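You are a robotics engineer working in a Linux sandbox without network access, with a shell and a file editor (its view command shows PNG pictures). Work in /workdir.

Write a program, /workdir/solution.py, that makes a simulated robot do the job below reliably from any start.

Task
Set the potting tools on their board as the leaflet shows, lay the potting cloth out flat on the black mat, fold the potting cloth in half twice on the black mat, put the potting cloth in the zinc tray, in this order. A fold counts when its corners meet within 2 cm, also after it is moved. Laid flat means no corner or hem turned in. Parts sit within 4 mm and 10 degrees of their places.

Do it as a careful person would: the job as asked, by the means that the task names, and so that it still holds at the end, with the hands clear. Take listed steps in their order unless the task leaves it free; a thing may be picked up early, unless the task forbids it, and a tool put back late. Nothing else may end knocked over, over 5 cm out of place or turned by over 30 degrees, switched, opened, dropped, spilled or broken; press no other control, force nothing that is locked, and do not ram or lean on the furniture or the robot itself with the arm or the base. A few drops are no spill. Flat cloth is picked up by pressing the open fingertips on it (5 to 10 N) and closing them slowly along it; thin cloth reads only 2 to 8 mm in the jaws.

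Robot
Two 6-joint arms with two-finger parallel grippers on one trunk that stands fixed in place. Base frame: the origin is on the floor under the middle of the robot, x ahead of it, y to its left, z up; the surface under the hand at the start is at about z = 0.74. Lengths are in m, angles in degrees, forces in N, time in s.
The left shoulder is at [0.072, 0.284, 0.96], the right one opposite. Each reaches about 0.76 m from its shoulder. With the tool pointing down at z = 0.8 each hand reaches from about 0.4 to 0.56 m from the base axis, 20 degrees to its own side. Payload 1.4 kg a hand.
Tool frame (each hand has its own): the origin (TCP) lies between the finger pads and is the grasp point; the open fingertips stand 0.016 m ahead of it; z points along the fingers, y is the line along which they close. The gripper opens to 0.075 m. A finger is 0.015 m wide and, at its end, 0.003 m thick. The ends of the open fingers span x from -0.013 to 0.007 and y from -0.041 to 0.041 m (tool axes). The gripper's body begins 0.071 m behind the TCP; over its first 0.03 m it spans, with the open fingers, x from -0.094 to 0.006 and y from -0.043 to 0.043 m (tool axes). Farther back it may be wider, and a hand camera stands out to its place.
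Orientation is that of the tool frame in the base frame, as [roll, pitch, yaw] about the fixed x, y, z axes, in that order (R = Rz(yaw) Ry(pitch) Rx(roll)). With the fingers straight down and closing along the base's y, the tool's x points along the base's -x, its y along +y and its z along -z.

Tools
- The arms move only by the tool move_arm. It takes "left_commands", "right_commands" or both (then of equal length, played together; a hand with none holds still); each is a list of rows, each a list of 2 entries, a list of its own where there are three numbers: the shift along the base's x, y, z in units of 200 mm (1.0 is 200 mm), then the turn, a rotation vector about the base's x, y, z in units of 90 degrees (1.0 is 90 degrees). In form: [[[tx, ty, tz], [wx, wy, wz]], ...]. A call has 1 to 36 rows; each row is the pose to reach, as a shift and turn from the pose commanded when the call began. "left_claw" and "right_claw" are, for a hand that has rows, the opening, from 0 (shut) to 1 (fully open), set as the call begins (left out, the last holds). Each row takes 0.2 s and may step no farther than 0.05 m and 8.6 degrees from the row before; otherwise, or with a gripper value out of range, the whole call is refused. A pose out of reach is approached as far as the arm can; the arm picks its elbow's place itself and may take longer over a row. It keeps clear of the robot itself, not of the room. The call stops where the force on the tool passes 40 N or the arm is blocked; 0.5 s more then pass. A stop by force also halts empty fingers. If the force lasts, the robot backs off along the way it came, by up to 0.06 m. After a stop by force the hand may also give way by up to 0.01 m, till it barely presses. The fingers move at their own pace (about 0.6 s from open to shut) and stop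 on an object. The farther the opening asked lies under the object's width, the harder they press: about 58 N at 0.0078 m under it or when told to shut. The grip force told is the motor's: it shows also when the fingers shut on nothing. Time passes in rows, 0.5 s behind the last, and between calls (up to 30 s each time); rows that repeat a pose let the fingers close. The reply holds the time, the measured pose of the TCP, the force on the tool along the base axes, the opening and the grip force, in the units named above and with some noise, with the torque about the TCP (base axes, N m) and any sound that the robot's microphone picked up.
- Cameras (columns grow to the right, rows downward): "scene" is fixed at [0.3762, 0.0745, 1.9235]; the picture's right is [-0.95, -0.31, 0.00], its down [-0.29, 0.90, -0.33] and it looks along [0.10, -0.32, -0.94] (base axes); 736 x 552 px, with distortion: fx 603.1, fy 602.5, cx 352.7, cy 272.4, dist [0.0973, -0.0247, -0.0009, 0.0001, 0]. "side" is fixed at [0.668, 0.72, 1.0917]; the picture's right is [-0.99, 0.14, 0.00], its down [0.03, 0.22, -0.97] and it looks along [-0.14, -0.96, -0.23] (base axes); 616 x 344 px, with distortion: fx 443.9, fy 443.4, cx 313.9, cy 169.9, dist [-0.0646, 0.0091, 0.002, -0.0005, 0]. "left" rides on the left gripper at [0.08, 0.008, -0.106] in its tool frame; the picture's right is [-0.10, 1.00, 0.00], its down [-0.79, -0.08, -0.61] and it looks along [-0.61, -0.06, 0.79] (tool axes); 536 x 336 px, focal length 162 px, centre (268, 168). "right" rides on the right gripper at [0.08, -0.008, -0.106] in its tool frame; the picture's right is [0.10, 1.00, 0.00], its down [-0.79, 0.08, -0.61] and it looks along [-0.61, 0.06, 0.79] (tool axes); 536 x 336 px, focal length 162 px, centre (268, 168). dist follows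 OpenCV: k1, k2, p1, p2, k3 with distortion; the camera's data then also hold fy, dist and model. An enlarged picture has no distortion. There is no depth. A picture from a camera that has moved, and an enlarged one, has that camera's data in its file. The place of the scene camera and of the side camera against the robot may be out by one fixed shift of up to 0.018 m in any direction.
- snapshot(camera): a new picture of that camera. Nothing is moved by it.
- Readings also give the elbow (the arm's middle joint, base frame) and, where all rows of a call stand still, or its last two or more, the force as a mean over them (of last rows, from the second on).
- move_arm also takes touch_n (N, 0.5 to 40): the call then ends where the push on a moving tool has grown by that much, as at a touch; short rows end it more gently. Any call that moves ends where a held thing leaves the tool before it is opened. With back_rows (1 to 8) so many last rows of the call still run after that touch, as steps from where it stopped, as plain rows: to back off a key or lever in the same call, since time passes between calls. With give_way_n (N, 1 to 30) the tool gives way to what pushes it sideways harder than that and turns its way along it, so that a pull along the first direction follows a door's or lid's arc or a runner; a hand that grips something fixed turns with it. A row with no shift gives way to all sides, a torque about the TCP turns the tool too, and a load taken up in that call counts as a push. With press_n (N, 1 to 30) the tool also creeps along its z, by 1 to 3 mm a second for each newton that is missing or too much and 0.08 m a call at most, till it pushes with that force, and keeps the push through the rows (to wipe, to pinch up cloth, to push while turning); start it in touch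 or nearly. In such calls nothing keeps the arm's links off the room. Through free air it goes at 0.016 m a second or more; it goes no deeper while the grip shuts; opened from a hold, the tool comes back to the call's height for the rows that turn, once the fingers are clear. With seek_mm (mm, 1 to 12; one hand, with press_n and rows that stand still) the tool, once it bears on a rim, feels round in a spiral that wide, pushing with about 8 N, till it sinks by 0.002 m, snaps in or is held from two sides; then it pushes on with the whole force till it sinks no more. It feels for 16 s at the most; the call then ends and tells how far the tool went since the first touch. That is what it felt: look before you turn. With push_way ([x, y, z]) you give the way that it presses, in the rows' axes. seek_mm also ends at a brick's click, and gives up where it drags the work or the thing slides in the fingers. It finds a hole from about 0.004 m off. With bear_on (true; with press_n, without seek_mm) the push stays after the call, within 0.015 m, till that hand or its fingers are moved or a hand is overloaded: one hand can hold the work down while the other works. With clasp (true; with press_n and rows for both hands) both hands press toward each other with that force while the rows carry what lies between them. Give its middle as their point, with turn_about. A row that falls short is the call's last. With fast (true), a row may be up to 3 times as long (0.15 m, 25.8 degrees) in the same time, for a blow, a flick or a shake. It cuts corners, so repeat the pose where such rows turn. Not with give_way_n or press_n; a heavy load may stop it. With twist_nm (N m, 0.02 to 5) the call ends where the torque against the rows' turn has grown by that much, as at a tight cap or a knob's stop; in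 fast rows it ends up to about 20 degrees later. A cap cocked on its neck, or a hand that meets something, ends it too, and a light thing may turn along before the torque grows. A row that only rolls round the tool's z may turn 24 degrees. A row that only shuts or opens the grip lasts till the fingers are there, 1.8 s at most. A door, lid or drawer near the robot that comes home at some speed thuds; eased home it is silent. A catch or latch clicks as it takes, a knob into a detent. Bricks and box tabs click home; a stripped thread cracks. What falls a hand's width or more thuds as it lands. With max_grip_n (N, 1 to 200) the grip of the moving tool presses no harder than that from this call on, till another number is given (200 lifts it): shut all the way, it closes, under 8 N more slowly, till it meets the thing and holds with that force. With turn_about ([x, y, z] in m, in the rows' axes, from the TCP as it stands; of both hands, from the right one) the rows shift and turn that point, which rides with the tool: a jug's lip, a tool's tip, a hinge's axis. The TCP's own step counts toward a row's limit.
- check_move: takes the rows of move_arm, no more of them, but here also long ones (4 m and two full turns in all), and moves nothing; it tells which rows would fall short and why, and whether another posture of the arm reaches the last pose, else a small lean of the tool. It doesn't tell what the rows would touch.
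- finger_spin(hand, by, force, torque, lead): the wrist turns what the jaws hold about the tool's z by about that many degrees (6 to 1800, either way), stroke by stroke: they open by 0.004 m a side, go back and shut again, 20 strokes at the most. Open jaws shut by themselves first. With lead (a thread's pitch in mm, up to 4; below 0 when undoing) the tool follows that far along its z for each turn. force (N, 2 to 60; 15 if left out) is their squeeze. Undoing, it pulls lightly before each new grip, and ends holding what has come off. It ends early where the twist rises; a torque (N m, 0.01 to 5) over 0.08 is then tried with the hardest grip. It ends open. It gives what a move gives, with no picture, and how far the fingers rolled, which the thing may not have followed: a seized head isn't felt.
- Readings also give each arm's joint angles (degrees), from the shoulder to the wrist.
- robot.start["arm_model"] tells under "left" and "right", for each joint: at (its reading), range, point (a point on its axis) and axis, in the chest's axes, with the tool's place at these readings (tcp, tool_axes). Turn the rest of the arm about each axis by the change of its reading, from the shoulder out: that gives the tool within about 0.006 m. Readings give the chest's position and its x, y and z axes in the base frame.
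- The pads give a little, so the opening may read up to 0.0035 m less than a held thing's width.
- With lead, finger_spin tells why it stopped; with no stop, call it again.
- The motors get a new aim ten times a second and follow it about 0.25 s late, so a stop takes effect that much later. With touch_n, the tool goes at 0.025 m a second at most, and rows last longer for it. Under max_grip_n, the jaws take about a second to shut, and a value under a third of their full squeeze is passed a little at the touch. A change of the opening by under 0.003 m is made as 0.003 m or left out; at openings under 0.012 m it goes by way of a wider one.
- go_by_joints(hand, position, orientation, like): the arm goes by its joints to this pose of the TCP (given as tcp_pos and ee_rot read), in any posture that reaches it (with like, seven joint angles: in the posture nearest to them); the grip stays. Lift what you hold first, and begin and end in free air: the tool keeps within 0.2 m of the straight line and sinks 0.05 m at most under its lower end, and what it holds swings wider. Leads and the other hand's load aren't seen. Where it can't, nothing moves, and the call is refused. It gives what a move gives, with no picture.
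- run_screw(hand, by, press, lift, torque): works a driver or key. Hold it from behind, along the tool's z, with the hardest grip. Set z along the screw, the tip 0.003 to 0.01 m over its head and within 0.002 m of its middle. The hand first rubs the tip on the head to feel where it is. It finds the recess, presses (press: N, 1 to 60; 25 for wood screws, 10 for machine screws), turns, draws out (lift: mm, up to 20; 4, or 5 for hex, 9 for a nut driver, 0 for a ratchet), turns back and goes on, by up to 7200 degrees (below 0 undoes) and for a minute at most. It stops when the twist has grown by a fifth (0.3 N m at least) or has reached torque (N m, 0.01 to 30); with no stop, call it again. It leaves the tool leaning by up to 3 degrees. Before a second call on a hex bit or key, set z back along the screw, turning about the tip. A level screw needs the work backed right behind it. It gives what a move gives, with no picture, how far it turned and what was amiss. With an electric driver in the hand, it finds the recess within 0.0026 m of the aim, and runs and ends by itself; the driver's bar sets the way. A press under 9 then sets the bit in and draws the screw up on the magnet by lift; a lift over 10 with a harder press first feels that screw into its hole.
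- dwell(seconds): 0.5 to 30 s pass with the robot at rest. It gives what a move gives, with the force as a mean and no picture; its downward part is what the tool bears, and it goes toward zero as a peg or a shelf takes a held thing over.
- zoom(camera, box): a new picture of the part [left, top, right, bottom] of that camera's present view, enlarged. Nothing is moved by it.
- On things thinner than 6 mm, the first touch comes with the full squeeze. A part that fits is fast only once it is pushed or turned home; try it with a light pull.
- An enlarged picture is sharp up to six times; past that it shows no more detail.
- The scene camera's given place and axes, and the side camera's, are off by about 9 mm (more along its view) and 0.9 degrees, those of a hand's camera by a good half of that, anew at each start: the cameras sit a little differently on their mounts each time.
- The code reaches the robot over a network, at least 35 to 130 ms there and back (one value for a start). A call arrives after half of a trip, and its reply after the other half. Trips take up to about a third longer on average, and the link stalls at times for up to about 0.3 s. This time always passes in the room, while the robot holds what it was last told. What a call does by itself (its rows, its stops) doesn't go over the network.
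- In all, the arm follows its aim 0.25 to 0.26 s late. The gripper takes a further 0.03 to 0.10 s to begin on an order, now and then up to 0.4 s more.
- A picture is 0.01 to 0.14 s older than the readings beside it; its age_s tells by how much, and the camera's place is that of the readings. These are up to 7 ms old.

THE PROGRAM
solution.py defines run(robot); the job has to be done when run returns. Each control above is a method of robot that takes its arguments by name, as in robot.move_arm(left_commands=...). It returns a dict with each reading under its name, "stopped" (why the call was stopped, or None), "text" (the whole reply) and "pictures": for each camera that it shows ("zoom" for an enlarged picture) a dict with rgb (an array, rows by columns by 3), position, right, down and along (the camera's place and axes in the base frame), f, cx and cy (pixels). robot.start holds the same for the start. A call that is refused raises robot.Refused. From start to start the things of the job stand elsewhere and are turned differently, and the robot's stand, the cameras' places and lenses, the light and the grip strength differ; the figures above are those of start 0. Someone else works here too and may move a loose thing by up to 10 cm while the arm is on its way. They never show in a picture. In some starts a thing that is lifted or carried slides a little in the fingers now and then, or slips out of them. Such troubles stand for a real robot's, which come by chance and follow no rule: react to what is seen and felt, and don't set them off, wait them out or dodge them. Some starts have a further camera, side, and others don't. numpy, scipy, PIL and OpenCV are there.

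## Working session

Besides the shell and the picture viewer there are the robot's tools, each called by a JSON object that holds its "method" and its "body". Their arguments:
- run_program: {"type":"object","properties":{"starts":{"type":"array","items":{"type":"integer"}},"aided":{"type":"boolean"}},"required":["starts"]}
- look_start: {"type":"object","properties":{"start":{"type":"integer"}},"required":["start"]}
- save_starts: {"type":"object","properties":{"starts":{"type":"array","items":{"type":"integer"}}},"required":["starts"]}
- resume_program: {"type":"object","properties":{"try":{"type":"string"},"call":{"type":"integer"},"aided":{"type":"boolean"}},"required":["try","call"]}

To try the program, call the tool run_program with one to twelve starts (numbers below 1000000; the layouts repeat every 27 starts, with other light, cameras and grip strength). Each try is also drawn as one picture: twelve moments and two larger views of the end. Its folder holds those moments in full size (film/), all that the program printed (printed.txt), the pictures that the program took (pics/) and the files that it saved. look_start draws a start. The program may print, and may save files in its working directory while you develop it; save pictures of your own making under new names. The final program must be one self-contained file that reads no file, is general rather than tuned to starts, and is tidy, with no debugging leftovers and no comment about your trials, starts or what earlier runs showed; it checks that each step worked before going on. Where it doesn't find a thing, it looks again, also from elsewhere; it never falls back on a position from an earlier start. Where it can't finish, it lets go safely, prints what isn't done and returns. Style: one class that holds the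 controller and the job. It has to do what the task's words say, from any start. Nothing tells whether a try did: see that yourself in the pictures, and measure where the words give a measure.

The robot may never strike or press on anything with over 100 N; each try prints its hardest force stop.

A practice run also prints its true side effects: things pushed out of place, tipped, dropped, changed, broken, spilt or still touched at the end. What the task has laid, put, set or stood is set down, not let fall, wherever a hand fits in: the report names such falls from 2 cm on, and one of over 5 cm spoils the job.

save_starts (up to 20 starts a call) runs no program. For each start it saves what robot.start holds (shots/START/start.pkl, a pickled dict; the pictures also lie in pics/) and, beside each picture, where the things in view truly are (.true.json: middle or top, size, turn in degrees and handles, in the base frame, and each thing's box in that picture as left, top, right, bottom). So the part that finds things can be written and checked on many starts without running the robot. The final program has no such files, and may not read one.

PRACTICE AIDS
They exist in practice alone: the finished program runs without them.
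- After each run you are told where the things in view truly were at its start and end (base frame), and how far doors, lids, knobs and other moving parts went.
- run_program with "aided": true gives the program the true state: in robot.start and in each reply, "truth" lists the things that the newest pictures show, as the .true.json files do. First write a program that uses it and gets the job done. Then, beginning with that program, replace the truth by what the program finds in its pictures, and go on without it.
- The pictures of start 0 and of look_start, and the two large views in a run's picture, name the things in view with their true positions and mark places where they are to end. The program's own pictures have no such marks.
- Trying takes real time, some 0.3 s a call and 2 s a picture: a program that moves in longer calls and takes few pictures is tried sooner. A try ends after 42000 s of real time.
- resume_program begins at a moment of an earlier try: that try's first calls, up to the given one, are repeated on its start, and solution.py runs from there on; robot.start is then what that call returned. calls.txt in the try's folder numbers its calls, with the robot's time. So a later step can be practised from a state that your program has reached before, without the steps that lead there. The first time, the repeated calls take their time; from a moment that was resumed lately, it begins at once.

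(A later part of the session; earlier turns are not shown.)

View /workdir/tmp/m.png

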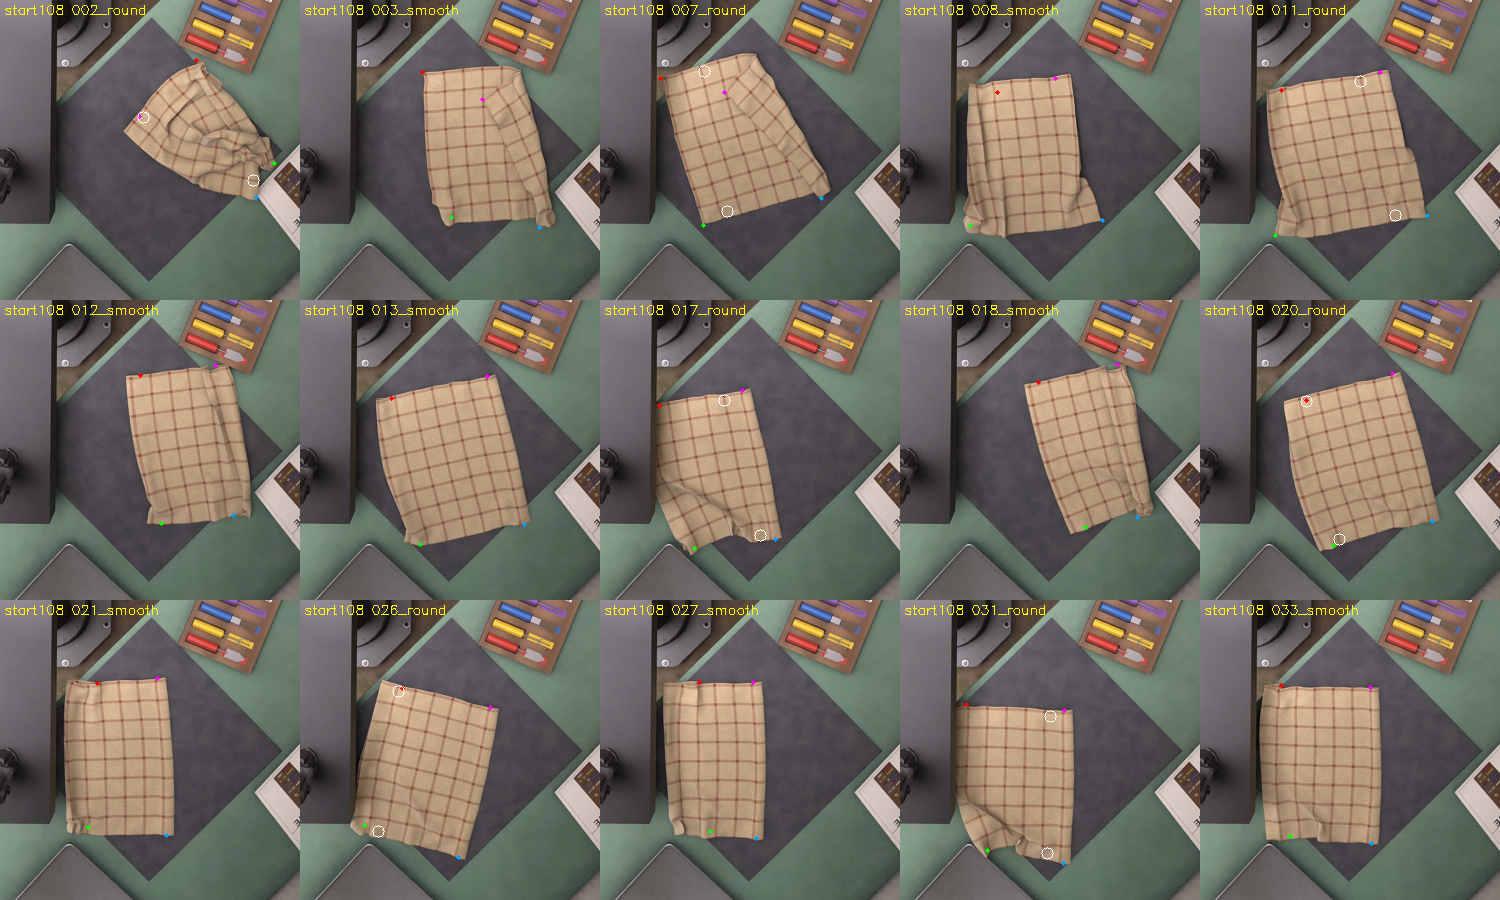

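View /workdir/start0/pics/000_scene.png

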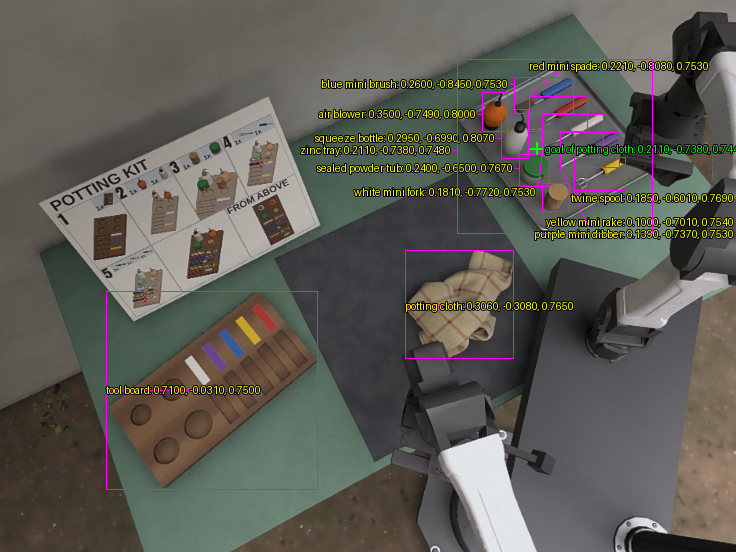

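```bash
cd /workdir && cat vl.py | head -30; sed -n 30,264p src/e_cloth_vision.py
```

```text
# montage of new-format v_ files: vv.py cols size files...
exec(open('dev.py').read())
import sys,pickle
from PIL import Image
def vload(f):
    d=pickle.load(open(f,'rb'));rgb=cv2.imdecode(d['rgb'],1);n=rgb.shape[0]
    unk=np.unpackbits(d['unk'])[:n*n].reshape(n,n)>0
    V=cloth_view(d['origin'],d['tones'].astype(np.float32),unk,d['origin']+n*PLAN_STEP/2)
    if V is None: V=NS(origin=d['origin'],share=0)
    V.rgb=rgb;V.d=d;V.tones=d['tones'].astype(np.float32);V.off=d['mat'][:2,3]-np.array(d['tmat']['top'][:2]) if d['tmat'] else np.zeros(2)
    V.C=np.array(d['truth']['own_corners']) if d['truth'] else None
    return V
def job(ck):
    d=pickle.load(open(ck,'rb'));j=PottingJob.__new__(PottingJob);vars(j).update(d);j.reading={}
    for h in HANDS:
        T=tool_pose(h,PARKED);j.reading.update({h+'_tcp_pos':T[:3,3].tolist(),h+'_ee_rot':Rotation.from_matrix(T[:3,:3]).as_euler('xyz',degrees=True).tolist(),h+'_finger_gap':.06})
    return j
def log(*a): print(*a)

def across(v):
    """The level vector a quarter turn to the left."""
    v = np.asarray(v, float)
    return np.stack([-v[..., 1], v[..., 0]], -1)


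def map_value(ground, layer, points):
    i = np.clip(np.round((np.asarray(points)[..., :2] - ground.origin) / 0.01).astype(int), 0, len(layer) - 1)
    return layer[i[..., 0], i[..., 1]]


def plan_points(middle, half):
    ticks = np.arange(-half, half, PLAN_STEP)
    return np.stack(np.meshgrid(middle[0] + ticks, middle[1] + ticks), -1)


def plan_sample(view, layer, points):
    return sample(layer, (np.asarray(points)[..., :2] - view.origin) / PLAN_STEP)


def cloth_view(origin, tones, unknown, near=None):
    """The cloth in a plan of colour tones: its mask, its outline (anticlockwise, every 2 mm) and its stripes."""
    smooth = cv2.GaussianBlur(tones, (0, 0), 1.0)
    warm = (smooth[..., 0] - smooth[..., 1] > 0.17) & (smooth[..., 0] > 0.035) & (smooth[..., 0] < 0.6) & (smooth[..., 2] > 3.45) & ~unknown
    warm = cv2.morphologyEx(warm.astype(np.uint8), cv2.MORPH_OPEN, np.ones((5, 5), np.uint8))
    contours = cv2.findContours(cv2.morphologyEx(warm, cv2.MORPH_CLOSE, np.ones((3, 3), np.uint8)), cv2.RETR_EXTERNAL,
                                cv2.CHAIN_APPROX_NONE)[0]
    contours = [c for c in contours if cv2.contourArea(c) > 0.002 / PLAN_STEP ** 2]
    if not contours:
        return None
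    contour = max(contours, key=lambda c: cv2.contourArea(c) if near is None
                  else cv2.pointPolygonTest(c, ((near - origin) / PLAN_STEP).tolist(), True))
    mask = cv2.fillPoly(np.zeros_like(warm), [contour], 1).astype(np.float32)
    line = ndimage.gaussian_filter1d(contour[:, 0].astype(float), 1.5, axis=0, mode="wrap")
    line = line if cv2.contourArea(contour, True) > 0 else line[::-1]
    run = np.r_[0, np.cumsum(np.linalg.norm(np.diff(line, axis=0, append=line[:1]), axis=1))]
    outline = np.stack([np.interp(np.arange(0, run[-1], 2.0), run[:-1], c, period=run[-1]) for c in line.T], 1)
    view = NS(origin=np.asarray(origin), mask=mask, red=smooth[..., 0].copy(), bright=smooth[..., 2].copy(),
              outline=origin + outline * PLAN_STEP, share=float(mask.sum()) * (PLAN_STEP / CLOTH_SIDE) ** 2,
              middle=origin + np.argwhere(mask).mean(0)[::-1] * PLAN_STEP,
              depth=cv2.distanceTransform(mask.astype(np.uint8), cv2.DIST_L2, 5) * PLAN_STEP,
              unknown=cv2.dilate(unknown.astype(np.float32), np.ones((9, 9), np.uint8)))
    view.corners = outline_corners(view)
    return view


def stripe_match(view, grid, along, inward, phases):
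    """How well the stripes in grids (n x along x inward) fit those by a hem, with the cross stripes at the best of these phases."""
    def stripes(ticks, firsts):
        return np.exp(-0.5 * (((ticks - firsts[:, None] + STRIPE_PERIOD / 2) % STRIPE_PERIOD - STRIPE_PERIOD / 2) / STRIPE_WIDTH) ** 2)

    models = (stripes(along, phases)[:, None, :, None] + stripes(inward, STRIPE_INSETS)[:, None]).reshape(-1, len(along) * len(inward)).T
    grid = grid.reshape(-1, len(models), 2)
    inside, red = plan_sample(view, view.depth, grid) > 0.002, np.minimum(plan_sample(view, view.red, grid), 0.25)
    count = inside.sum(1, keepdims=True) + 1e-9
    red = (red - (red * inside).sum(1, keepdims=True) / count) * inside
    spread = inside @ models ** 2 - (inside @ models) ** 2 / count
    scores = red @ models / np.sqrt((red ** 2).sum(1, keepdims=True) * np.maximum(spread, 0) + 1e-9)
    return scores.max(1) * (inside.mean(1) > 0.6)


def outline_corners(view):
    """The points of the outline that stick out, each rated as a corner of the cloth's own (0 to 1)."""
    P = view.outline
    ahead, behind = (np.roll(P, -s * 15, 0) - np.roll(P, -s * 2, 0) for s in (1, -1))
    opening = np.arctan2((across(ahead) * behind).sum(1), (ahead * behind).sum(1)) % (2 * math.pi)
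    chord = np.linalg.norm(np.roll(P, -10, 0) - np.roll(P, 10, 0), axis=1) + (opening > 2.5)
    corners, ticks = [], np.arange(0.003, 0.059, 0.002)
    for i in np.flatnonzero((chord == ndimage.minimum_filter1d(chord, 17, mode="wrap")) & (opening < 2.4)):
        lines, bend = [], 0.0
        for s in (1, -1):
            arc = P[(i + s * np.arange(3, 20)) % len(P)]
            _, spread, axes = np.linalg.svd(arc - arc.mean(0))
            lines.append((arc.mean(0), axes[0] * np.sign(axes[0] @ (arc[-1] - arc[0]))))
            bend = max(bend, spread[1] / math.sqrt(len(arc)))
        (a, u), (b, v) = lines
        angle = math.atan2(across(u) @ v, u @ v) % (2 * math.pi)
        tip = a + u * (across(v) @ (b - a)) / (across(v) @ u) if 0.5 < angle < 2.5 else P[i]
        blunt = float(np.linalg.norm(P - tip, axis=1).min())
        tip = tip if blunt < 0.008 else P[i]
        stripes = stripe_match(view, tip + ticks[:, None, None] * u + ticks[:, None] * v, ticks, ticks, STRIPE_INSETS)[0]
        own = (np.clip((stripes - 0.35) / 0.35, 0, 1) * np.clip(1.5 - abs(angle - math.pi / 2) / 0.4, 0, 1)
               * np.clip(1.6 - blunt / 0.006, 0, 1) * np.clip(1.6 - bend / 0.002, 0.2, 1))
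        if not plan_sample(view, view.unknown, P[None, i:i + 1])[0, 0]:
            pointed = np.clip((0.108 - norm(P[i - 30] - P[(i + 30) % len(P)])) / 0.024, 0, 1)
            corners.append(NS(tip=tip, own=float(own), pointed=float(pointed)))
    return corners


def edge_spots(view):
    """Places for a pinch, every 6 mm along the outline: how much the edge there looks like a hem, and how near a corner may be."""
    P = view.outline
    smooth = ndimage.uniform_filter1d(P, 15, axis=0, mode="wrap")[::3]
    chords = (np.roll(P, -13, 0) - np.roll(P, 13, 0))[::3]
    along = chords / np.linalg.norm(chords, axis=1, keepdims=True)
    ticks, phases, match = np.arange(-0.03, 0.031, 0.002), np.arange(0, STRIPE_PERIOD, 0.002), 0.0
    for depths in (np.arange(0.003, 0.036, 0.002), np.arange(0.003, 0.059, 0.002)):
        grid = smooth[:, None, None] + ticks[:, None, None] * along[:, None, None] + depths[:, None] * across(along)[:, None, None]
        match = match + stripe_match(view, grid, ticks, depths, phases) / 2
    hem = np.clip((match - 0.5) / 0.25, 0, 1) * np.clip((np.linalg.norm(chords, axis=1) - 0.046) / 0.004, 0, 1)
    points = smooth + across(along) * (HEM_INSET + 0.008 * (1.2 - hem))[:, None]
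    footing = plan_sample(view, view.depth, points[:, None] + np.array([-0.5, 0.5])[:, None] * PINCH_GAP * along[:, None]).min(1)
    seen = plan_sample(view, view.unknown, smooth[None])[0] == 0
    by_corners = np.array([max(c.own, 0.5 * c.pointed) * np.interp(np.linalg.norm(points - c.tip, axis=1), *CORNER_WORTH) for c in view.corners] + [0 * hem])
    worth = hem + by_corners.max(0) + by_corners.min(0) - 100 * np.maximum(0.009 - footing, 0) - 3 * ~seen
    return NS(edge=smooth, points=points, along=along, hem=hem * seen, worth=worth)


def hold_worth(spots):
    """For each two spots, what it is worth to hold both. Most if they lie on opposite hems, and a third hem runs close by between them."""
    first, count, span = np.arange(len(spots.hem))[:, None], len(spots.hem), spots.points - spots.points[:, None]
    length, steps, flaws = np.linalg.norm(span, axis=2) + 1e-9, (first.T - first) % count, np.cumsum(np.tile(1 - spots.hem, 2))
    facing = spots.hem[:, None] * np.interp((across(spots.along)[:, None] * span).sum(2) / length, [-0.2, 0.0, 0.7, 0.93, 0.985], [0, 0.3, 0.4, 0.7, 1])
    run = SPOT_STEP * steps
    close_by = np.interp(SPOT_STEP * (flaws[first + steps] - flaws[first]), [0.1, 0.3], [1, 0]) * np.interp(run - length, [0.12, 0.26], [1, 0])
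    full_width = np.interp(length, [0.28, 0.3, 0.325, 0.37, 0.41], [-0.25, 0.1, 1, 1, 0])
    return (1.5 * facing * facing.T * full_width * (1 + np.maximum(close_by, close_by.T))
            + np.interp(length, [0.1, 0.11, 0.17, 0.3, 0.38, 0.43], [-50, -0.3, 0.3, 0.75, 0.75, -0.5]))


def hem_corners(view):
    """Where the lines along the four sides of a roughly oblong outline meet, anticlockwise."""
    P = view.outline
    corners = cv2.boxPoints(cv2.minAreaRect((P * 1000).astype(np.float32))) / 1000.0
    corners = corners[np.argsort([heading(c - view.middle) for c in corners])]
    for scale in (0.02, 0.012, 0.007, 0.004, 0.003):
        lines = []
        for a, b in zip(corners, np.roll(corners, -1, 0)):
            u = unit(b - a)
            along, inward = (P - a) @ u, (P - a) @ across(u)
            weight = (np.abs(along - norm(b - a) / 2) < norm(b - a) / 2 - 0.008) / (1 + (inward / scale) ** 2) + 1e-9
            slope, offset = np.polyfit(along, inward, 1, w=weight)
            lines.append((a + offset * across(u), u + slope * across(u)))
        corners = np.array([a + u * (across(v) @ (b - a)) / (across(v) @ u) for (a, u), (b, v) in zip(lines[-1:] + lines, lines)])
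    return corners


def squareness(view, yaw, whole, unironed):
    """The corners of an outspread cloth and their ranks round from a heading, how much is missing at each, and how much sides and diagonals are short.

    By rank, whole tells the corners that lay flat before they went out of sight, and unironed what a corner lacked before it was ironed.
    One that has yielded to the iron is no longer turned in, though its tip may stand up."""
    corners = hem_corners(view)
    for corner in view.corners:
        k = np.linalg.norm(corners - corner.tip, axis=1).argmin()
        if corner.own > 0.5 and norm(corners[k] - corner.tip) < 0.02:
            corners[k] = corner.tip
    sides, tree = np.roll(corners, -1, 0) - corners, cKDTree(view.outline)
    ranks = np.argsort(np.argsort([wrap(heading(c - corners.mean(0)) - yaw) for c in corners]))
    marks = corners[:, None] + np.linspace(0.1, 0.9, 25)[:, None] * sides[:, None]
    notches = (tree.query(marks)[0] * (plan_sample(view, view.mask + view.unknown, marks) < 0.5)).max(1)
    lacking, nearest = tree.query(corners)
    hidden = plan_sample(view, view.unknown, view.outline[None, nearest])[0] > 0
    missing = np.maximum(lacking - hidden * np.where(whole[ranks], 0.08, 0.022) - 0.009 * (lacking < unironed[ranks] - 0.004), 0)
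    found = NS(corners=corners, middle=corners.mean(0), ranks=ranks, missing=missing, notches=notches,
               short=CLOTH_SIDE - np.linalg.norm(sides, axis=1),
               slack=CLOTH_SIDE * math.sqrt(2) - np.linalg.norm(np.roll(corners, 2, 0) - corners, axis=1))
    share = view.share + hidden @ (lacking / CLOTH_SIDE) ** 2
    found.flaw = max(*missing, *notches, *np.abs(found.short), *0.7 * found.slack, 0.25 * (0.995 - share))
    pleated = found.short.reshape(2, 2).max(0).min() < 0.036 and found.flaw < 0.17 and max(*missing, *notches) < 0.045
    found.outspread = view.share > 0.58 and (pleated or (view.share > 0.8 and found.flaw < 0.09))
    return found


def rolled_side(view, state, trailing):
    """The side of an outspread cloth that is pleated or rolled under and whether its hem shows, or None. It is seldom the side that trailed."""
    spots, hems, plain = edge_spots(view), np.zeros(4), np.zeros(4)
    for k, (a, b) in enumerate(zip(state.corners, np.roll(state.corners, -1, 0))):
        hems[k] = spots.hem[cKDTree(spots.edge).query(a + np.outer(np.linspace(0.1, 0.9, 25), b - a))[1]].mean()
        plain[k] = hems[k] + sum(c.own for c in view.corners if min(norm(c.tip - a), norm(c.tip - b)) < 0.02) / 4 - across(unit(b - a)) @ trailing / 2
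    k = int(state.short.argmax())
    k = min((k - 1) % 4, (k + 1) % 4, key=lambda side: plain[side])
    return (k, hems[k] > 0.7) if state.short.max() > (0.027 if hems[k] > 0.7 else 0.014) else None


def inset_point(view, point, inward, inset):
    """The place this far inside the cloth's edge, on the line through a point near that edge."""
    line = point + np.outer(np.arange(-0.03, 0.03, 0.0005), inward)
    return line[(plan_sample(view, view.mask, line[None])[0] > 0.5).argmax()] + inset * inward


def oblong(view, closed):
    """The folded cloth's corners, anticlockwise from the edge that about faces a direction; its sides; and how far it is from a rectangle."""
    corners = hem_corners(view)
    corners = np.roll(corners, -int(np.argmax([across(unit(a - b)) @ closed for a, b in zip(corners, np.roll(corners, -1, 0))])), 0)
    sides = np.roll(corners, -1, 0) - corners
    marks = corners[:, None] + np.linspace(0.08, 0.92, 25)[:, None] * sides[:, None]
    skew = abs(norm(corners[0] - corners[2]) - norm(corners[1] - corners[3]))
    return NS(corners=corners, middle=corners.mean(0), sides=np.linalg.norm(sides, axis=1), facing=across(unit(sides[2] - sides[0])),
              ragged=cKDTree(view.outline).query(marks)[0].max(1), skew=skew)


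def towed(point, by):
    """Where the strip's middle goes and how far the strip turns when it lies round the origin and is drawn at a point."""
    middle, swing, spread = np.zeros(2), 0.0, 0.35 * HALF_SIDE ** 2
    for _ in range(5):
        arm = point - middle
        step = across(arm) @ by / 5 / (spread + arm @ arm)
        middle, point, swing = point + by / 5 - turn(step * UP)[:2, :2] @ arm, point + by / 5, swing + step
    return [*middle, swing]


def strip_pulls(states):
    """For states (x, y, facing) of the strip: where the strokes by which it is steered begin and end, and the states that they lead to."""
    pulls = []
    for *signs, angle, run in itertools.product((1, -1), (1, -1), np.radians(range(-10, 91, 20)), (0.03, 0.06, 0.095, 0.13)):
        point, by = np.multiply(signs, [HALF_SIDE / 2 - 0.028, HALF_SIDE - 0.028]), run * direction(angle) * signs
        pulls.append([[*point, 0], [*point + by, 0], towed(point, by)])
    T = np.array([flat_pose(*state, state[2]) for state in states])
    return [placed(T, points) for points in np.swapaxes(pulls, 0, 1)]


def turned(ways, angle):
    return [direction(heading(way) + angle) for way in ways]


def top_shortfall(view, corners, k):
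    """How far the uppermost layer of folded cloth ends short of a corner of the outline, as its stripes show, along each side."""
    u, v = (unit(corners[k - i] - corners[k]) for i in (1, 3))
    ticks = 0.028 + np.linspace(0, 2 * STRIPE_PERIOD, 60, endpoint=False)
    red = np.minimum(plan_sample(view, view.red, corners[k] + ticks[:, None, None] * u + ticks[:, None] * v), 0.25)
    phases = np.angle(np.array([red.mean(1), red.mean(0)]) @ np.exp(2j * math.pi * ticks / STRIPE_PERIOD))
    return (phases / (2 * math.pi) * STRIPE_PERIOD + 0.008) % STRIPE_PERIOD - 0.008


def folded_packet(view, creases):
    """The cloth folded in four, with the ways that its creases face and how far its layers have slipped; None if it is not so folded."""
    if view is None or not 0.19 < view.share < 0.32:
        return None
    packet = oblong(view, creases[1])
    packet.view, packet.creases = view, (across(packet.facing) * np.sign(across(packet.facing) @ creases[0]), packet.facing)
    short = top_shortfall(view, packet.corners, (packet.corners @ sum(packet.creases)).argmin())
    packet.slip = max(norm(np.maximum(short - 0.004, 0)), packet.sides.max() - HALF_SIDE - 0.009)
    return packet
```

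```bash
cd /workdir && cat > t141.py <<'E'
exec(open('vl.py').read())
import glob,re,os
rows=[]
for d in sorted(glob.glob('runs/0[678]*_start*')):
    if not os.path.exists(d+'/dev.txt'): continue
    L=open(d+'/dev.txt').read().split('\n')
    idx=[i for i,l in enumerate(L) if l.startswith(('ROUND','SMOOTH'))]
    for a,b in zip(idx,idx[1:]):
        if not L[a].startswith('ROUND'): continue
        blk='\n'.join(L[a:b]);m=re.search(r'lay way (-?\d+) cost \S+ \S+ drag (\S+) len (\S+)',blk);s=re.search(r'stretch (\S+) -> (\S+) (\S+)',blk)
        if not m or not s or 'flip' not in blk: continue
        sh=float(re.search(r'share (\S+)',L[a]).group(1));sh2=float(re.search(r'share (\S+)',L[b]).group(1))
        if sh<.55 or sh2<.55: continue
        try: A=vload('%s/v_%s.pkl'%(d,L[a].split()[1]));B=vload('%s/v_%s.pkl'%(d,L[b].split()[1]))
        except Exception as e: continue
        if A.C is None or B.C is None or len(A.d['marks'])<2: continue
        def chir(C): return np.sign(sum(C[i-1,0]*C[i,1]-C[i-1,1]*C[i,0] for i in range(4)))
        D=[np.linalg.norm(A.C[:,:2]+A.off-p[:2],axis=1) for p in A.d['marks']];lead=[int(x.argmin()) for x in D]
        if (lead[0]-lead[1])%2==0: continue
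        trail=[(2*k-o)%4 for k,o in (lead,lead[::-1])]
        w=direction(np.radians(int(m.group(1))));w0=unit(A.C[lead,:2].mean(0)-A.C[trail,:2].mean(0))
        def tuck(V,k,w):
            c=V.C[k,:2]+V.off;P=V.outline[np.abs((V.outline-c)@across(w))<.05]
            return int(((P-c)@w).max()*1e3) if len(P) else -99
        # what smoothing then reached
        e=b
        for n in idx[idx.index(b):]:
            if L[n].startswith('ROUND'): break
            e=n
        fl=re.search(r'share (\S+) flaw (\d+)',L[e])
        print(d[5:].replace('_start','_'),L[a].split()[1][:3],'sh %.2f>%.2f'%(sh,sh2),'FLIP' if chir(A.C)!=chir(B.C) else 'same','way',m.group(1),'drag',m.group(2),'w',s.group(3),'grip',[int(x.min()*1e3) for x in D],'lead',[tuck(A,k,w0) for k in lead],'>',[tuck(B,k,w) for k in lead],'trail',[tuck(A,k,-w0) for k in trail],'>',[tuck(B,k,-w) for k in trail],'end',fl and fl.groups())
E
python t141.py 2>&1 | tr -d "',"
```

```text
078_54 004 sh 0.65>0.76 same way -165 drag 0.07 w 0.387 grip [133 48] lead [211 0] > [326 0] trail [0 8] > [22 211] end None
078_54 005 sh 0.76>0.84 same way 65 drag 0.0 w 0.335 grip [55 53] lead [8 4] > [8 0] trail [90 -1] > [8 2] end (0.980 24)
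078_54 015 sh 0.98>0.87 same way -165 drag 0.07 w 0.342 grip [51 52] lead [6 3] > [5 4] trail [1 0] > [0 4] end (0.957 34)
078_54 025 sh 0.79>0.92 same way -165 drag 0.07 w 0.343 grip [47 54] lead [1 19] > [5 6] trail [247 -1] > [5 0] end (0.982 24)
078_54 040 sh 1.01>0.79 same way 15 drag 0.0 w 0.346 grip [50 69] lead [4 0] > [1 13] trail [7 5] > [3 16] end None
078_54 041 sh 0.79>0.90 same way -165 drag 0.07 w 0.345 grip [47 47] lead [8 6] > [5 1] trail [-1 22] > [1 1] end (1.022 299)
078_54 052 sh 1.02>0.82 same way -165 drag 0.07 w 0.357 grip [93 53] lead [8 4] > [40 6] trail [1 6] > [5 1] end (0.959 53)
078_54 066 sh 0.96>0.74 same way 65 drag 0.0 w 0.364 grip [52 69] lead [0 7] > [0 30] trail [56 3] > [8 10] end None
078_54 067 sh 0.74>0.69 same way -165 drag 0.035 w 0.321 grip [93 49] lead [13 4] > [54 -2] trail [-1 35] > [21 0] end None
078_54 068 sh 0.69>0.59 same way 65 drag 0.0 w 0.335 grip [74 56] lead [19 0] > [59 -1] trail [56 -2] > [57 6] end None
078_55 009 sh 0.82>0.81 same way 180 drag 0.07 w 0.343 grip [54 57] lead [6 0] > [3 -8] trail [7 33] > [23 4] end (0.937 32)
078_55 021 sh 0.94>0.81 same way 180 drag 0.07 w 0.347 grip [55 53] lead [2 0] > [-1 35] trail [21 5] > [22 4] end (0.995 23)
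078_55 031 sh 0.99>0.87 same way 180 drag 0.07 w 0.353 grip [53 51] lead [1 1] > [1 0] trail [3 26] > [4 24] end (0.989 24)
078_55 041 sh 0.99>0.81 same way 180 drag 0.07 w 0.358 grip [51 52] lead [2 1] > [0 18] trail [3 27] > [20 4] end (0.957 24)
078_55 051 sh 0.96>0.78 same way 180 drag 0.07 w 0.349 grip [54 51] lead [1 1] > [1 36] trail [22 6] > [20 13] end None
078_55 052 sh 0.78>0.78 same way -0 drag 0.07 w 0.335 grip [31 48] lead [20 14] > [40 13] trail [2 36] > [-2 23] end None
078_55 053 sh 0.78>0.78 same way 180 drag 0.07 w 0.351 grip [59 33] lead [5 19] > [-16 18] trail [32 22] > [26 24] end None
078_55 054 sh 0.78>0.79 same way -0 drag 0.07 w 0.349 grip [30 52] lead [22 27] > [40 3] trail [-11 18] > [0 20] end None
078_55 055 sh 0.79>0.70 same way 180 drag 0.07 w 0.348 grip [70 50] lead [4 19] > [47 37] trail [40 8] > [20 4] end None
078_55 056 sh 0.70>0.60 same way 180 drag 0.07 w 0.346 grip [23 17] lead [48 37] > [113 117] trail [20 4] > [22 3] end None
078_55 057 sh 0.60>0.69 same way -0 drag 0.07 w 0.341 grip [45 37] lead [122 109] > [244 248] trail [20 4] > [220 265] end None
078_55 058 sh 0.69>0.70 same way 180 drag 0.07 w 0.349 grip [50 49] lead [28 19] > [60 53] trail [46 5] > [23 4] end None
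078_55 059 sh 0.70>0.77 same way -0 drag 0.07 w 0.343 grip [48 47] lead [20 5] > [41 -1] trail [64 53] > [53 0] end None
078_55 060 sh 0.77>0.76 same way 180 drag 0.07 w 0.342 grip [9 55] lead [55 0] > [56 4] trail [40 -1] > [26 6] end None
078_55 061 sh 0.76>0.76 same way -0 drag 0.07 w 0.332 grip [43 47] lead [21 9] > [39 14] trail [65 0] > [56 0] end None
078_55 062 sh 0.76>0.80 same way 180 drag 0.07 w 0.353 grip [41 53] lead [64 0] > [46 -13] trail [39 21] > [7 19] end None
078_55 063 sh 0.80>0.86 same way -0 drag 0.07 w 0.347 grip [57 39] lead [2 23] > [1 6] trail [56 -13] > [18 3] end (0.857 56)
078_57 001 sh 0.55>0.72 same way 180 drag 0.07 w 0.250 grip [66 41] lead [29 3] > [-2 31] trail [-5 272] > [0 -2] end None
078_57 002 sh 0.72>0.68 same way -0 drag 0.035 w 0.374 grip [167 71] lead [0 -1] > [99 -4] trail [-2 23] > [11 0] end None
078_57 003 sh 0.68>0.68 same way 180 drag 0.07 w 0.335 grip [55 52] lead [0 3] > [0 26] trail [118 -4] > [4 17] end None
078_57 004 sh 0.68>0.77 same way -0 drag 0.035 w 0.350 grip [54 39] lead [1 23] > [6 32] trail [0 24] > [0 2] end None
078_57 005 sh 0.77>0.59 same way 100 drag 0.0 w 0.347 grip [53 51] lead [5 1] > [-1 16] trail [2 38] > [3 0] end None
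078_57 013 sh 0.84>0.85 same way -0 drag 0.035 w 0.348 grip [53 55] lead [5 3] > [0 34] trail [13 2] > [3 5] end (1.006 4)
078_57 040 sh 0.63>0.86 same way 180 drag 0.07 w 0.351 grip [55 55] lead [-3 21] > [0 0] trail [184 37] > [29 2] end (0.973 26)
078_57 048 sh 0.97>0.77 same way -0 drag 0.035 w 0.328 grip [33 53] lead [35 0] > [4 2] trail [-1 -10] > [0 30] end None
078_57 049 sh 0.77>0.69 same way -0 drag 0.035 w 0.346 grip [64 65] lead [5 2] > [52 82] trail [0 32] > [3 2] end None
078_57 050 sh 0.69>0.75 same way 170 drag 0.07 w 0.305 grip [64 53] lead [0 8] > [7 31] trail [58 75] > [27 17] end None
078_57 051 sh 0.75>0.84 same way -0 drag 0.035 w 0.350 grip [32 36] lead [27 16] > [10 29] trail [5 33] > [0 35] end (0.942 27)
085_63 003 sh 0.70>0.60 same way -180 drag 0.035 w 0.217 grip [69 34] lead [19 -3] > [25 -2] trail [4 110] > [24 9] end None
085_63 005 sh 0.59>0.79 same way 0 drag 0.07 w 0.344 grip [55 63] lead [-2 32] > [1 1] trail [324 -1] > [1 6] end (0.996 6)
085_66 003 sh 0.76>0.78 same way 179 drag 0.07 w 0.300 grip [53 67] lead [30 7] > [17 -21] trail [104 -3] > [4 64] end None
085_66 004 sh 0.78>0.70 same way -1 drag 0.07 w 0.324 grip [46 56] lead [7 58] > [17 77] trail [12 -16] > [-1 40] end None
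085_66 005 sh 0.70>0.72 same way 179 drag 0.07 w 0.327 grip [65 37] lead [7 32] > [-8 68] trail [6 104] > [5 0] end (0.932 44)
085_66 020 sh 0.93>0.88 same way -1 drag 0.07 w 0.346 grip [50 53] lead [6 1] > [4 -4] trail [0 40] > [1 3] end (1.013 3)
085_79 013 sh 0.98>0.79 FLIP way -0 drag 0.035 w 0.361 grip [52 44] lead [2 7] > [59 78] trail [3 1] > [0 6] end None
085_79 014 sh 0.79>0.85 same way 180 drag 0.07 w 0.353 grip [54 51] lead [1 5] > [-2 -5] trail [58 80] > [6 2] end (1.011 6)
087_100 002 sh 0.72>0.84 same way -180 drag 0.07 w 0.285 grip [71 68] lead [0 6] > [14 -15] trail [79 17] > [31 14] end (1.004 6)
087_58 002 sh 0.59>0.78 same way 1 drag 0.07 w 0.376 grip [55 68] lead [-2 14] > [9 38] trail [247 56] > [17 60] end (0.986 19)
087_58 017 sh 0.99>0.81 FLIP way 1 drag 0.07 w 0.361 grip [28 57] lead [30 0] > [59 65] trail [0 5] > [5 1] end None
087_58 018 sh 0.81>0.82 same way -179 drag 0.07 w 0.350 grip [52 56] lead [3 5] > [-11 -11] trail [63 64] > [13 7] end (1.010 4)
087_58 049 sh 0.63>0.88 same way 1 drag 0.07 w 0.360 grip [51 52] lead [10 3] > [2 4] trail [19 107] > [7 1] end (0.982 7)
087_62 013 sh 1.00>0.68 same way -44 drag 0.0 w 0.355 grip [60 51] lead [-1 4] > [-1 1] trail [3 0] > [0 0] end (0.990 40)
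087_62 021 sh 0.99>0.82 FLIP way 146 drag 0.07 w 0.351 grip [47 54] lead [4 4] > [55 44] trail [4 -30] > [0 6] end None
087_62 022 sh 0.82>0.68 same way -44 drag 0.0 w 0.329 grip [53 51] lead [2 3] > [13 59] trail [51 50] > [6 15] end None
087_94 006 sh 0.57>0.65 same way -170 drag 0.07 w 0.198 grip [41 65] lead [0 0] > [111 64] trail [39 70] > [5 57] end None
087_94 008 sh 0.57>0.90 same way -0 drag 0.07 w 0.349 grip [56 53] lead [-1 28] > [1 -4] trail [201 13] > [14 2] end (0.987 14)
087_94 014 sh 0.99>0.71 FLIP way -0 drag 0.07 w 0.328 grip [52 54] lead [9 1] > [54 85] trail [5 -1] > [4 19] end None
087_94 015 sh 0.71>0.84 same way 180 drag 0.07 w 0.348 grip [54 48] lead [0 26] > [4 -2] trail [60 79] > [21 6] end (1.000 19)
087_94 021 sh 1.00>0.79 FLIP way -0 drag 0.07 w 0.361 grip [53 52] lead [0 1] > [46 38] trail [23 3] > [13 4] end None
087_98 003 sh 0.74>0.88 same way -179 drag 0.07 w 0.357 grip [51 58] lead [7 -2] > [3 -4] trail [38 164] > [20 6] end (0.985 20)
087_98 009 sh 0.98>0.83 FLIP way 1 drag 0.07 w 0.364 grip [51 56] lead [3 -2] > [55 71] trail [21 5] > [22 0] end None
087_98 010 sh 0.83>0.85 same way -179 drag 0.07 w 0.360 grip [56 54] lead [21 1] > [26 -18] trail [56 69] > [3 2] end (1.009 8)
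088_108 011 sh 0.85>0.67 same way 14 drag 0.0 w 0.342 grip [52 76] lead [21 -1] > [32 53] trail [45 0] > [44 33] end (0.652 138)
088_108 017 sh 0.65>0.62 same way 14 drag 0.0 w 0.338 grip [48 37] lead [23 15] > [17 42] trail [13 48] > [38 48] end (0.806 84)
088_108 020 sh 0.81>0.68 same way -176 drag 0.07 w 0.345 grip [2 20] lead [63 44] > [83 51] trail [21 18] > [22 21] end (0.776 79)
088_108 026 sh 0.78>0.62 same way -176 drag 0.07 w 0.342 grip [12 36] lead [54 32] > [91 96] trail [25 17] > [20 22] end (0.813 82)
088_108 031 sh 0.68>0.58 same way 14 drag 0.0 w 0.337 grip [37 45] lead [26 15] > [15 34] trail [22 58] > [42 37] end None
088_108 032 sh 0.58>0.75 same way -176 drag 0.07 w 0.337 grip [22 17] lead [38 40] > [54 59] trail [16 33] > [20 22] end (0.764 76)
088_108 038 sh 0.76>0.65 same way 14 drag 0.0 w 0.347 grip [48 53] lead [24 16] > [37 53] trail [39 61] > [43 39] end (0.823 73)
088_108 041 sh 0.82>0.69 same way -166 drag 0.07 w 0.351 grip [20 15] lead [44 44] > [77 73] trail [21 16] > [22 18] end (0.841 69)
088_108 045 sh 0.84>0.67 same way -176 drag 0.07 w 0.345 grip [23 23] lead [38 41] > [71 80] trail [22 16] > [21 21] end (0.753 75)
088_110 002 sh 0.56>0.58 same way 0 drag 0.035 w 0.305 grip [104 56] lead [0 15] > [104 44] trail [101 -2] > [1 0] end None
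088_110 004 sh 0.64>0.80 same way 170 drag 0.07 w 0.345 grip [53 57] lead [19 0] > [2 -4] trail [35 185] > [0 6] end (1.006 4)
088_111 002 sh 0.65>0.86 same way 179 drag 0.07 w 0.345 grip [59 52] lead [-5 51] > [11 24] trail [287 -1] > [4 1] end (1.010 3)
088_113 002 sh 0.65>0.89 same way -179 drag 0.07 w 0.352 grip [50 59] lead [32 -1] > [4 -1] trail [27 251] > [2 2] end (1.007 5)
088_115 002 sh 0.60>0.82 same way -10 drag 0.07 w 0.352 grip [52 57] lead [30 -1] > [0 0] trail [36 245] > [-2 2] end (1.006 6)
088_117 004 sh 0.76>0.77 same way -180 drag 0.07 w 0.357 grip [56 75] lead [0 103] > [7 54] trail [59 3] > [0 16] end (1.000 4)
088_118 018 sh 0.59>0.80 same way -179 drag 0.07 w 0.345 grip [45 52] lead [40 0] > [7 -3] trail [5 0] > [0 6] end (1.000 7)
088_119 004 sh 0.91>0.83 same way 170 drag 0.07 w 0.358 grip [54 55] lead [2 0] > [0 0] trail [22 2] > [3 5] end (1.006 4)
088_120 002 sh 0.62>0.84 same way -0 drag 0.07 w 0.314 grip [70 52] lead [0 17] > [38 8] trail [51 24] > [2 5] end (1.006 4)
088_122 004 sh 0.57>0.82 same way 0 drag 0.07 w 0.345 grip [27 54] lead [5 15] > [1 1] trail [55 24] > [69 -2] end (0.820 56)
088_122 006 sh 0.82>0.70 same way -180 drag 0.07 w 0.347 grip [33 68] lead [77 -2] > [33 -19] trail [0 7] > [9 1] end (0.975 24)
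088_122 015 sh 0.97>0.73 FLIP way -180 drag 0.07 w 0.356 grip [55 98] lead [0 1] > [85 87] trail [0 0] > [0 5] end None
088_122 016 sh 0.73>0.84 same way 0 drag 0.07 w 0.338 grip [54 53] lead [4 2] > [3 -1] trail [85 91] > [1 4] end (1.007 6)
```

```bash
cd /workdir && grep -E "^ROUND|pair|lay way|NO LIFT|stretch|put down|impass|fetched|moved.*cost [0-9]{2,3}\." runs/087_start114/dev.txt | sed -E 's/ open .* t / t /; s/\[array.*//' | cut -c1-130; python vv.py 5 280 runs/087_start114/v_*_round.pkl
```

```text
   pair score -0.42 worth 0.5 0.5 hold 0.3 len 0.170 dir 30 cost 0.1 fetch [0, 143]
ROUND 000_round share 0.19 {'left': '0.0', 'right': '0.0'} t 783 n 562
   fetched 001_round
   lay way -84 cost 0.06 3.0 drag 0.07 len 0.36 
   pair score 1.92 worth 0.5 1.0 hold 0.7 len 0.272 dir 97 cost 0.2 fetch [0, 0]
ROUND 002_round share 0.31 {'right': '0.9', 'left': '0.0'} t 859 n 605
   stretch 0.238 -> 0.358 0.323 0.0024 0.0026
   impassable
   lay way 156 cost 0.38 15.8 drag 0.07 len 0.33 
   pair score 3.87 worth 2.0 1.5 hold 0.4 len 0.268 dir 51 cost 0.7 fetch [0, 0]
ROUND 003_round share 0.48 {'right': '1.0', 'left': '1.0'} t 934 n 644
   stretch 0.237 -> 0.297 0.267 0.0033 0.0022
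   lay way 146 cost 0.53 16.6 drag 0.07 len 0.36 
   pair score 3.03 worth 2.0 1.5 hold 1.2 len 0.356 dir 48 cost 0.9 fetch [0, 151]
ROUND 005_round share 0.67 {'left': '1.0', 'right': '1.0'} t 1040 n 703
   fetched 006_round
   put down ['right']
   pair score 2.71 worth 2.0 0.5 hold 0.6 len 0.266 dir 38 cost 1.2 fetch [0, 0]
ROUND 007_round share 0.54 {'left': '1.0', 'right': '0.4'} t 1102 n 738
   stretch 0.243 -> 0.243 0.243 0.0024 0.0
   lay way -84 cost 0.06 4.2 drag 0.07 len 0.36 
   pair score 2.21 worth 0.7 0.5 hold 1.0 len 0.319 dir 110 cost 0.0 fetch [0, 0]
ROUND 008_round share 0.31 {'left': '1.0', 'right': '0.6'} t 1180 n 780
   stretch 0.290 -> 0.380 0.346 0.0029 0.002
   lay way 6 cost 0.89 10.7 drag 0.0 len 0.32 
   pair score 2.69 worth 1.5 1.0 hold 0.4 len 0.274 dir 93 cost 1.4 fetch [0, 0]
ROUND 009_round share 0.42 {'left': '1.0', 'right': '1.0'} t 1251 n 818
   stretch 0.245 -> 0.335 0.301 0.0024 0.0024
   lay way -54 cost 0.61 11.8 drag 0.0 len 0.34 
   pair score 2.92 worth 2.0 0.3 hold 0.4 len 0.213 dir 94 cost 1.1 fetch [0, 0]
ROUND 010_round share 0.45 {'left': '1.0', 'right': '0.0'} t 1318 n 854
   stretch 0.201 -> 0.351 0.330 0.0022 0.002
   lay way 156 cost 0.38 11.9 drag 0.07 len 0.33 
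ROUND 011_round share 0.55 {'left': '1.0'} t 1390 n 892
   lay way -84 cost 0.06 6.5 drag 0.07 len 0.36 
   pair score 2.63 worth 1.5 0.5 hold 0.8 len 0.321 dir 95 cost 0.0 fetch [0, 0]
ROUND 012_round share 0.28 {'left': '1.0', 'right': '0.0'} t 1445 n 926
   impassable
   impassable
   impassable
   impassable
   impassable
   impassable
   impassable
   impassable
   impassable
   lay way -114 cost 0.08 11.7 drag 0.07 len 0.36 
   pair score 2.01 worth 0.8 1.0 hold 0.6 len 0.255 dir 50 cost 1.4 fetch [0, 0]
ROUND 013_round share 0.30 {'right': '0.9', 'left': '0.6'} t 1516 n 982
   stretch 0.225 -> 0.285 0.250 0.0042 0.004
   lay way -74 cost 1.85 23.4 drag 0.0 len 0.37 
   pair score 1.09 worth 0.7 0.5 hold 0.6 len 0.261 dir 38 cost 0.1 fetch [55, 0]
ROUND 014_round share 0.26 {'left': '0.3', 'right': '0.0'} t 1630 n 1052
   moved left scene [ 36. -39.] hem 0.4 worth 0.5 cost 51.8
   moved left left [ 35. -39.] hem 0.0 worth 0.5 cost 51.8
   lay way -84 cost 0.35 8.8 drag 0.0 len 0.36 
   pair score 2.60 worth 1.0 1.0 hold 0.3 len 0.185 dir 56 cost 0.1 fetch [0, 0]
ROUND 015_round share 0.27 {'right': '1.0', 'left': '0.6'} t 1687 n 1083
   stretch 0.195 -> 0.375 0.345 0.0022 0.0024
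   lay way -64 cost 0.60 16.6 drag 0.0 len 0.32 
   pair score 4.00 worth 2.0 1.1 hold 1.1 len 0.325 dir 54 cost 0.5 fetch [0, 0]
ROUND 018_round share 0.64 {'left': '1.0', 'right': '1.0'} t 1777 n 1135
```

View /workdir/tmp/m.png

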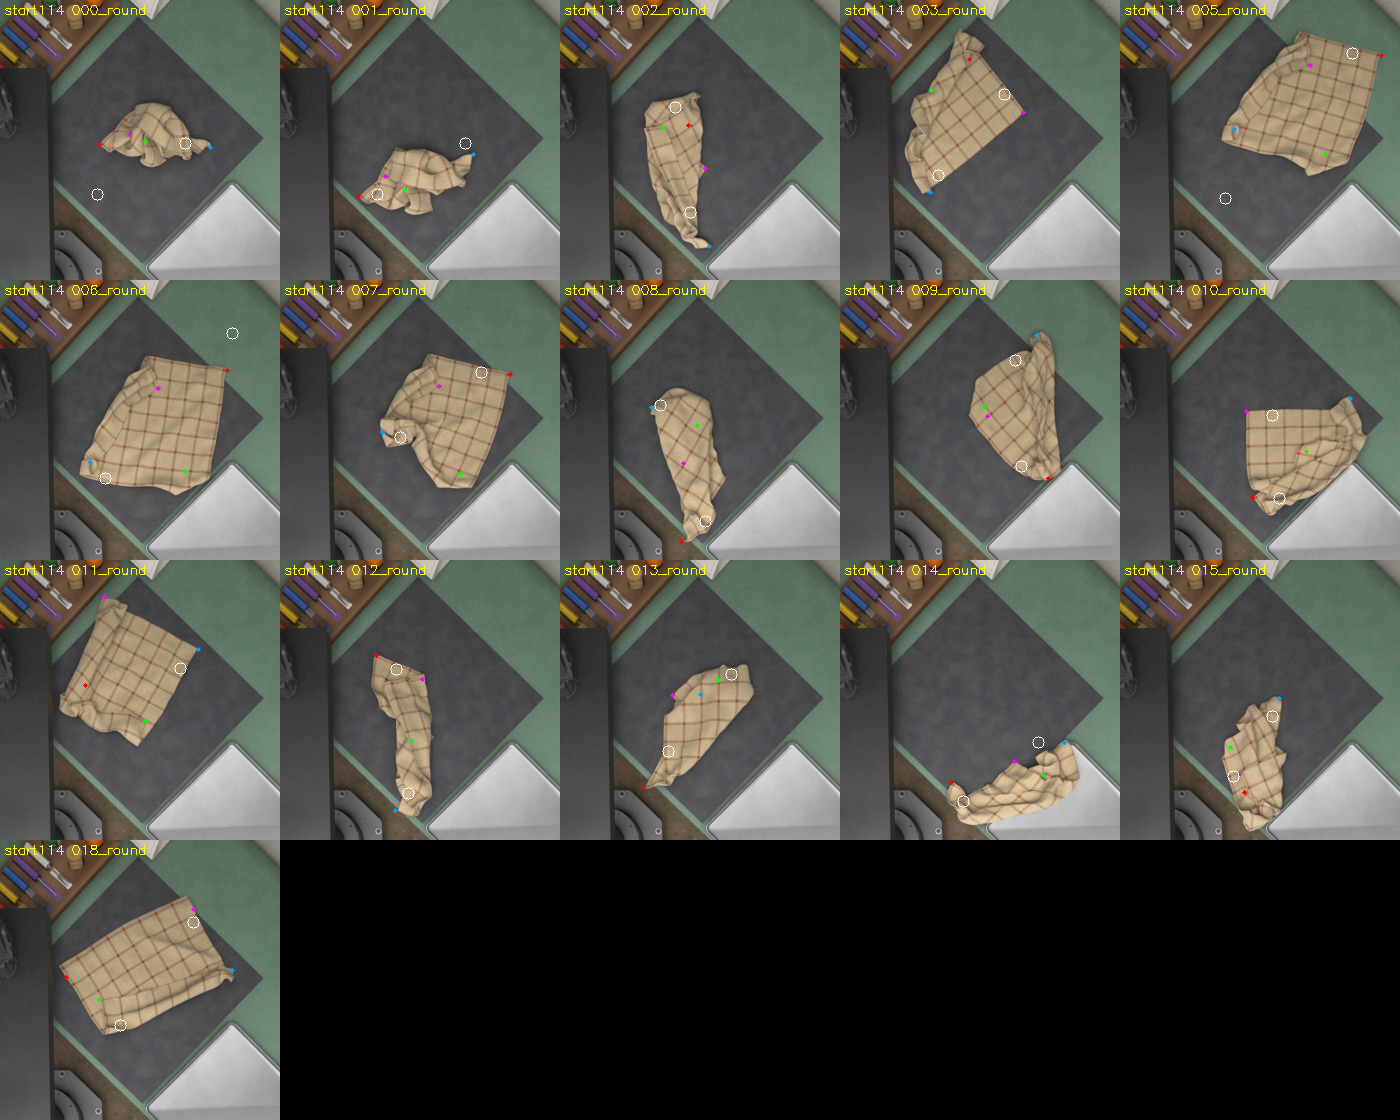

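```bash
cd /workdir && grep -h -A3 "tow grip 0.0[12]" runs/08[5678]_*/dev.txt | cut -c1-170; grep -B2 -A14 -m1 "tow grip 0.0[12]" runs/088_start122/dev.txt | cut -c1-150; ls runs/088_start122/scoop* runs/087_start100/scoop*; grep -h "tow grip" runs/08[78]_*/dev.txt | awk '{printf "%s ", $3 " z" $NF ";"}'
```

```text
   tow grip 0.0251 [ 2.3 -3.2  1.4]
     LAYERS s [1, -4, 0, -3] out [-7, 2, 0, -10] z [12, 3, 3, 1] MAX 14 ADJ 14
   laid LAYERS s [1, -4, 0, -3] out [-7, 2, 0, -10] z [12, 3, 3, 1] MAX 14 ADJ 14
   board share 0.95 [ 0. -0.]
--
   tow grip 0.0182 [-2.6 -6.7 -0.8]
     LAYERS s [5, -2, 0, 11] out [-7, 1, 0, -6] z [5, 5, 1, 1] MAX 15 ADJ 12
   laid LAYERS s [5, -2, 0, 11] out [-7, 1, 0, -6] z [5, 5, 1, 1] MAX 15 ADJ 12
   board share 0.91 [ 0.  -0.1]
--
   tow grip 0.0214 [-4.5 -6.6 -2.6]
     LAYERS s [9, 1, 0, 7] out [-9, -1, 0, -12] z [4, 2, 1, 1] MAX 14 ADJ 14
   laid LAYERS s [9, 1, 0, 7] out [-9, -1, 0, -12] z [4, 2, 1, 1] MAX 14 ADJ 14
   board share 0.90 [-0.1  0. ]
--
   tow grip 0.0262 [-2.7 -4.1 -1.5]
     LAYERS s [9, 1, 0, 7] out [-9, -1, 0, -12] z [4, 2, 1, 1] MAX 14 ADJ 14
   laid LAYERS s [9, 1, 0, 7] out [-9, -1, 0, -12] z [4, 2, 1, 1] MAX 14 ADJ 14
   board share 0.90 [-0.  0.]
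   shift right [4.6 1.4] 0.94 known 0.71
   [stop] 1412 stopped in row 1 (right hand): the force on the tool passed its limit 
   tow grip 0.0214 [-4.5 -6.6 -2.6]
     LAYERS s [9, 1, 0, 7] out [-9, -1, 0, -12] z [4, 2, 1, 1] MAX 14 ADJ 14
   laid LAYERS s [9, 1, 0, 7] out [-9, -1, 0, -12] z [4, 2, 1, 1] MAX 14 ADJ 14
   board share 0.90 [-0.1  0. ]
   tray moved [0. 0.]
TRAYED 042_tray share 0.267 margin -227 LAYERS s [9, 1, 0, 7] out [-9, -1, 0, -12] z [4, 2, 1, 1] MAX 14 ADJ 14 t 2251 n 1421
   board share 0.90 [0.1 0. ]
   tray moved [ 0.  -2.5]
PACKET 043_packet share 0.260 [189, 185, 193, 198] swing 12 LAYERS s [9, 1, 0, 7] out [-9, -1, 0, -12] z [4, 2, 1, 1] MAX 14 ADJ 14
   tow 1.9727524656793716 ('right', 0.017499999999999998) size [0.189 0.185 0.193 0.198]
   shift right [4.4 1.4] 0.94 known 0.69
   [stop] 1434 stopped in row 1 (right hand): the force on the tool passed its limit 
   tow grip 0.0262 [-2.7 -4.1 -1.5]
     LAYERS s [9, 1, 0, 7] out [-9, -1, 0, -12] z [4, 2, 1, 1] MAX 14 ADJ 14
   laid LAYERS s [9, 1, 0, 7] out [-9, -1, 0, -12] z [4, 2, 1, 1] MAX 14 ADJ 14
runs/087_start100/scoop_959.png
runs/087_start100/scoop_983.png
runs/088_start122/scoop_1413.png
runs/088_start122/scoop_1435.png
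runs/088_start122/scoop_1456.png
runs/088_start122/scoop_1467.png
0.0182 z-0.8]; 0.0046 z-2.6]; 0.0042 z-0.2]; 0.0046 z0.1]; 0.0028 z1.2]; 0.0048 z-4.2]; 0.0028 z-0.4]; 0.0039 z-0.8]; 0.0041 z0.1]; 0.0027 z0.9]; 0.0035 z0.4]; 0.0046 z0.3]; 0.0045 z-1.4]; 0.002 z1.5]; 0.002 z0.6]; 0.0214 z-2.6]; 0.0262 z-1.5]; 0.0035 z-0.2]; 0.0048 z1.7]; 
```

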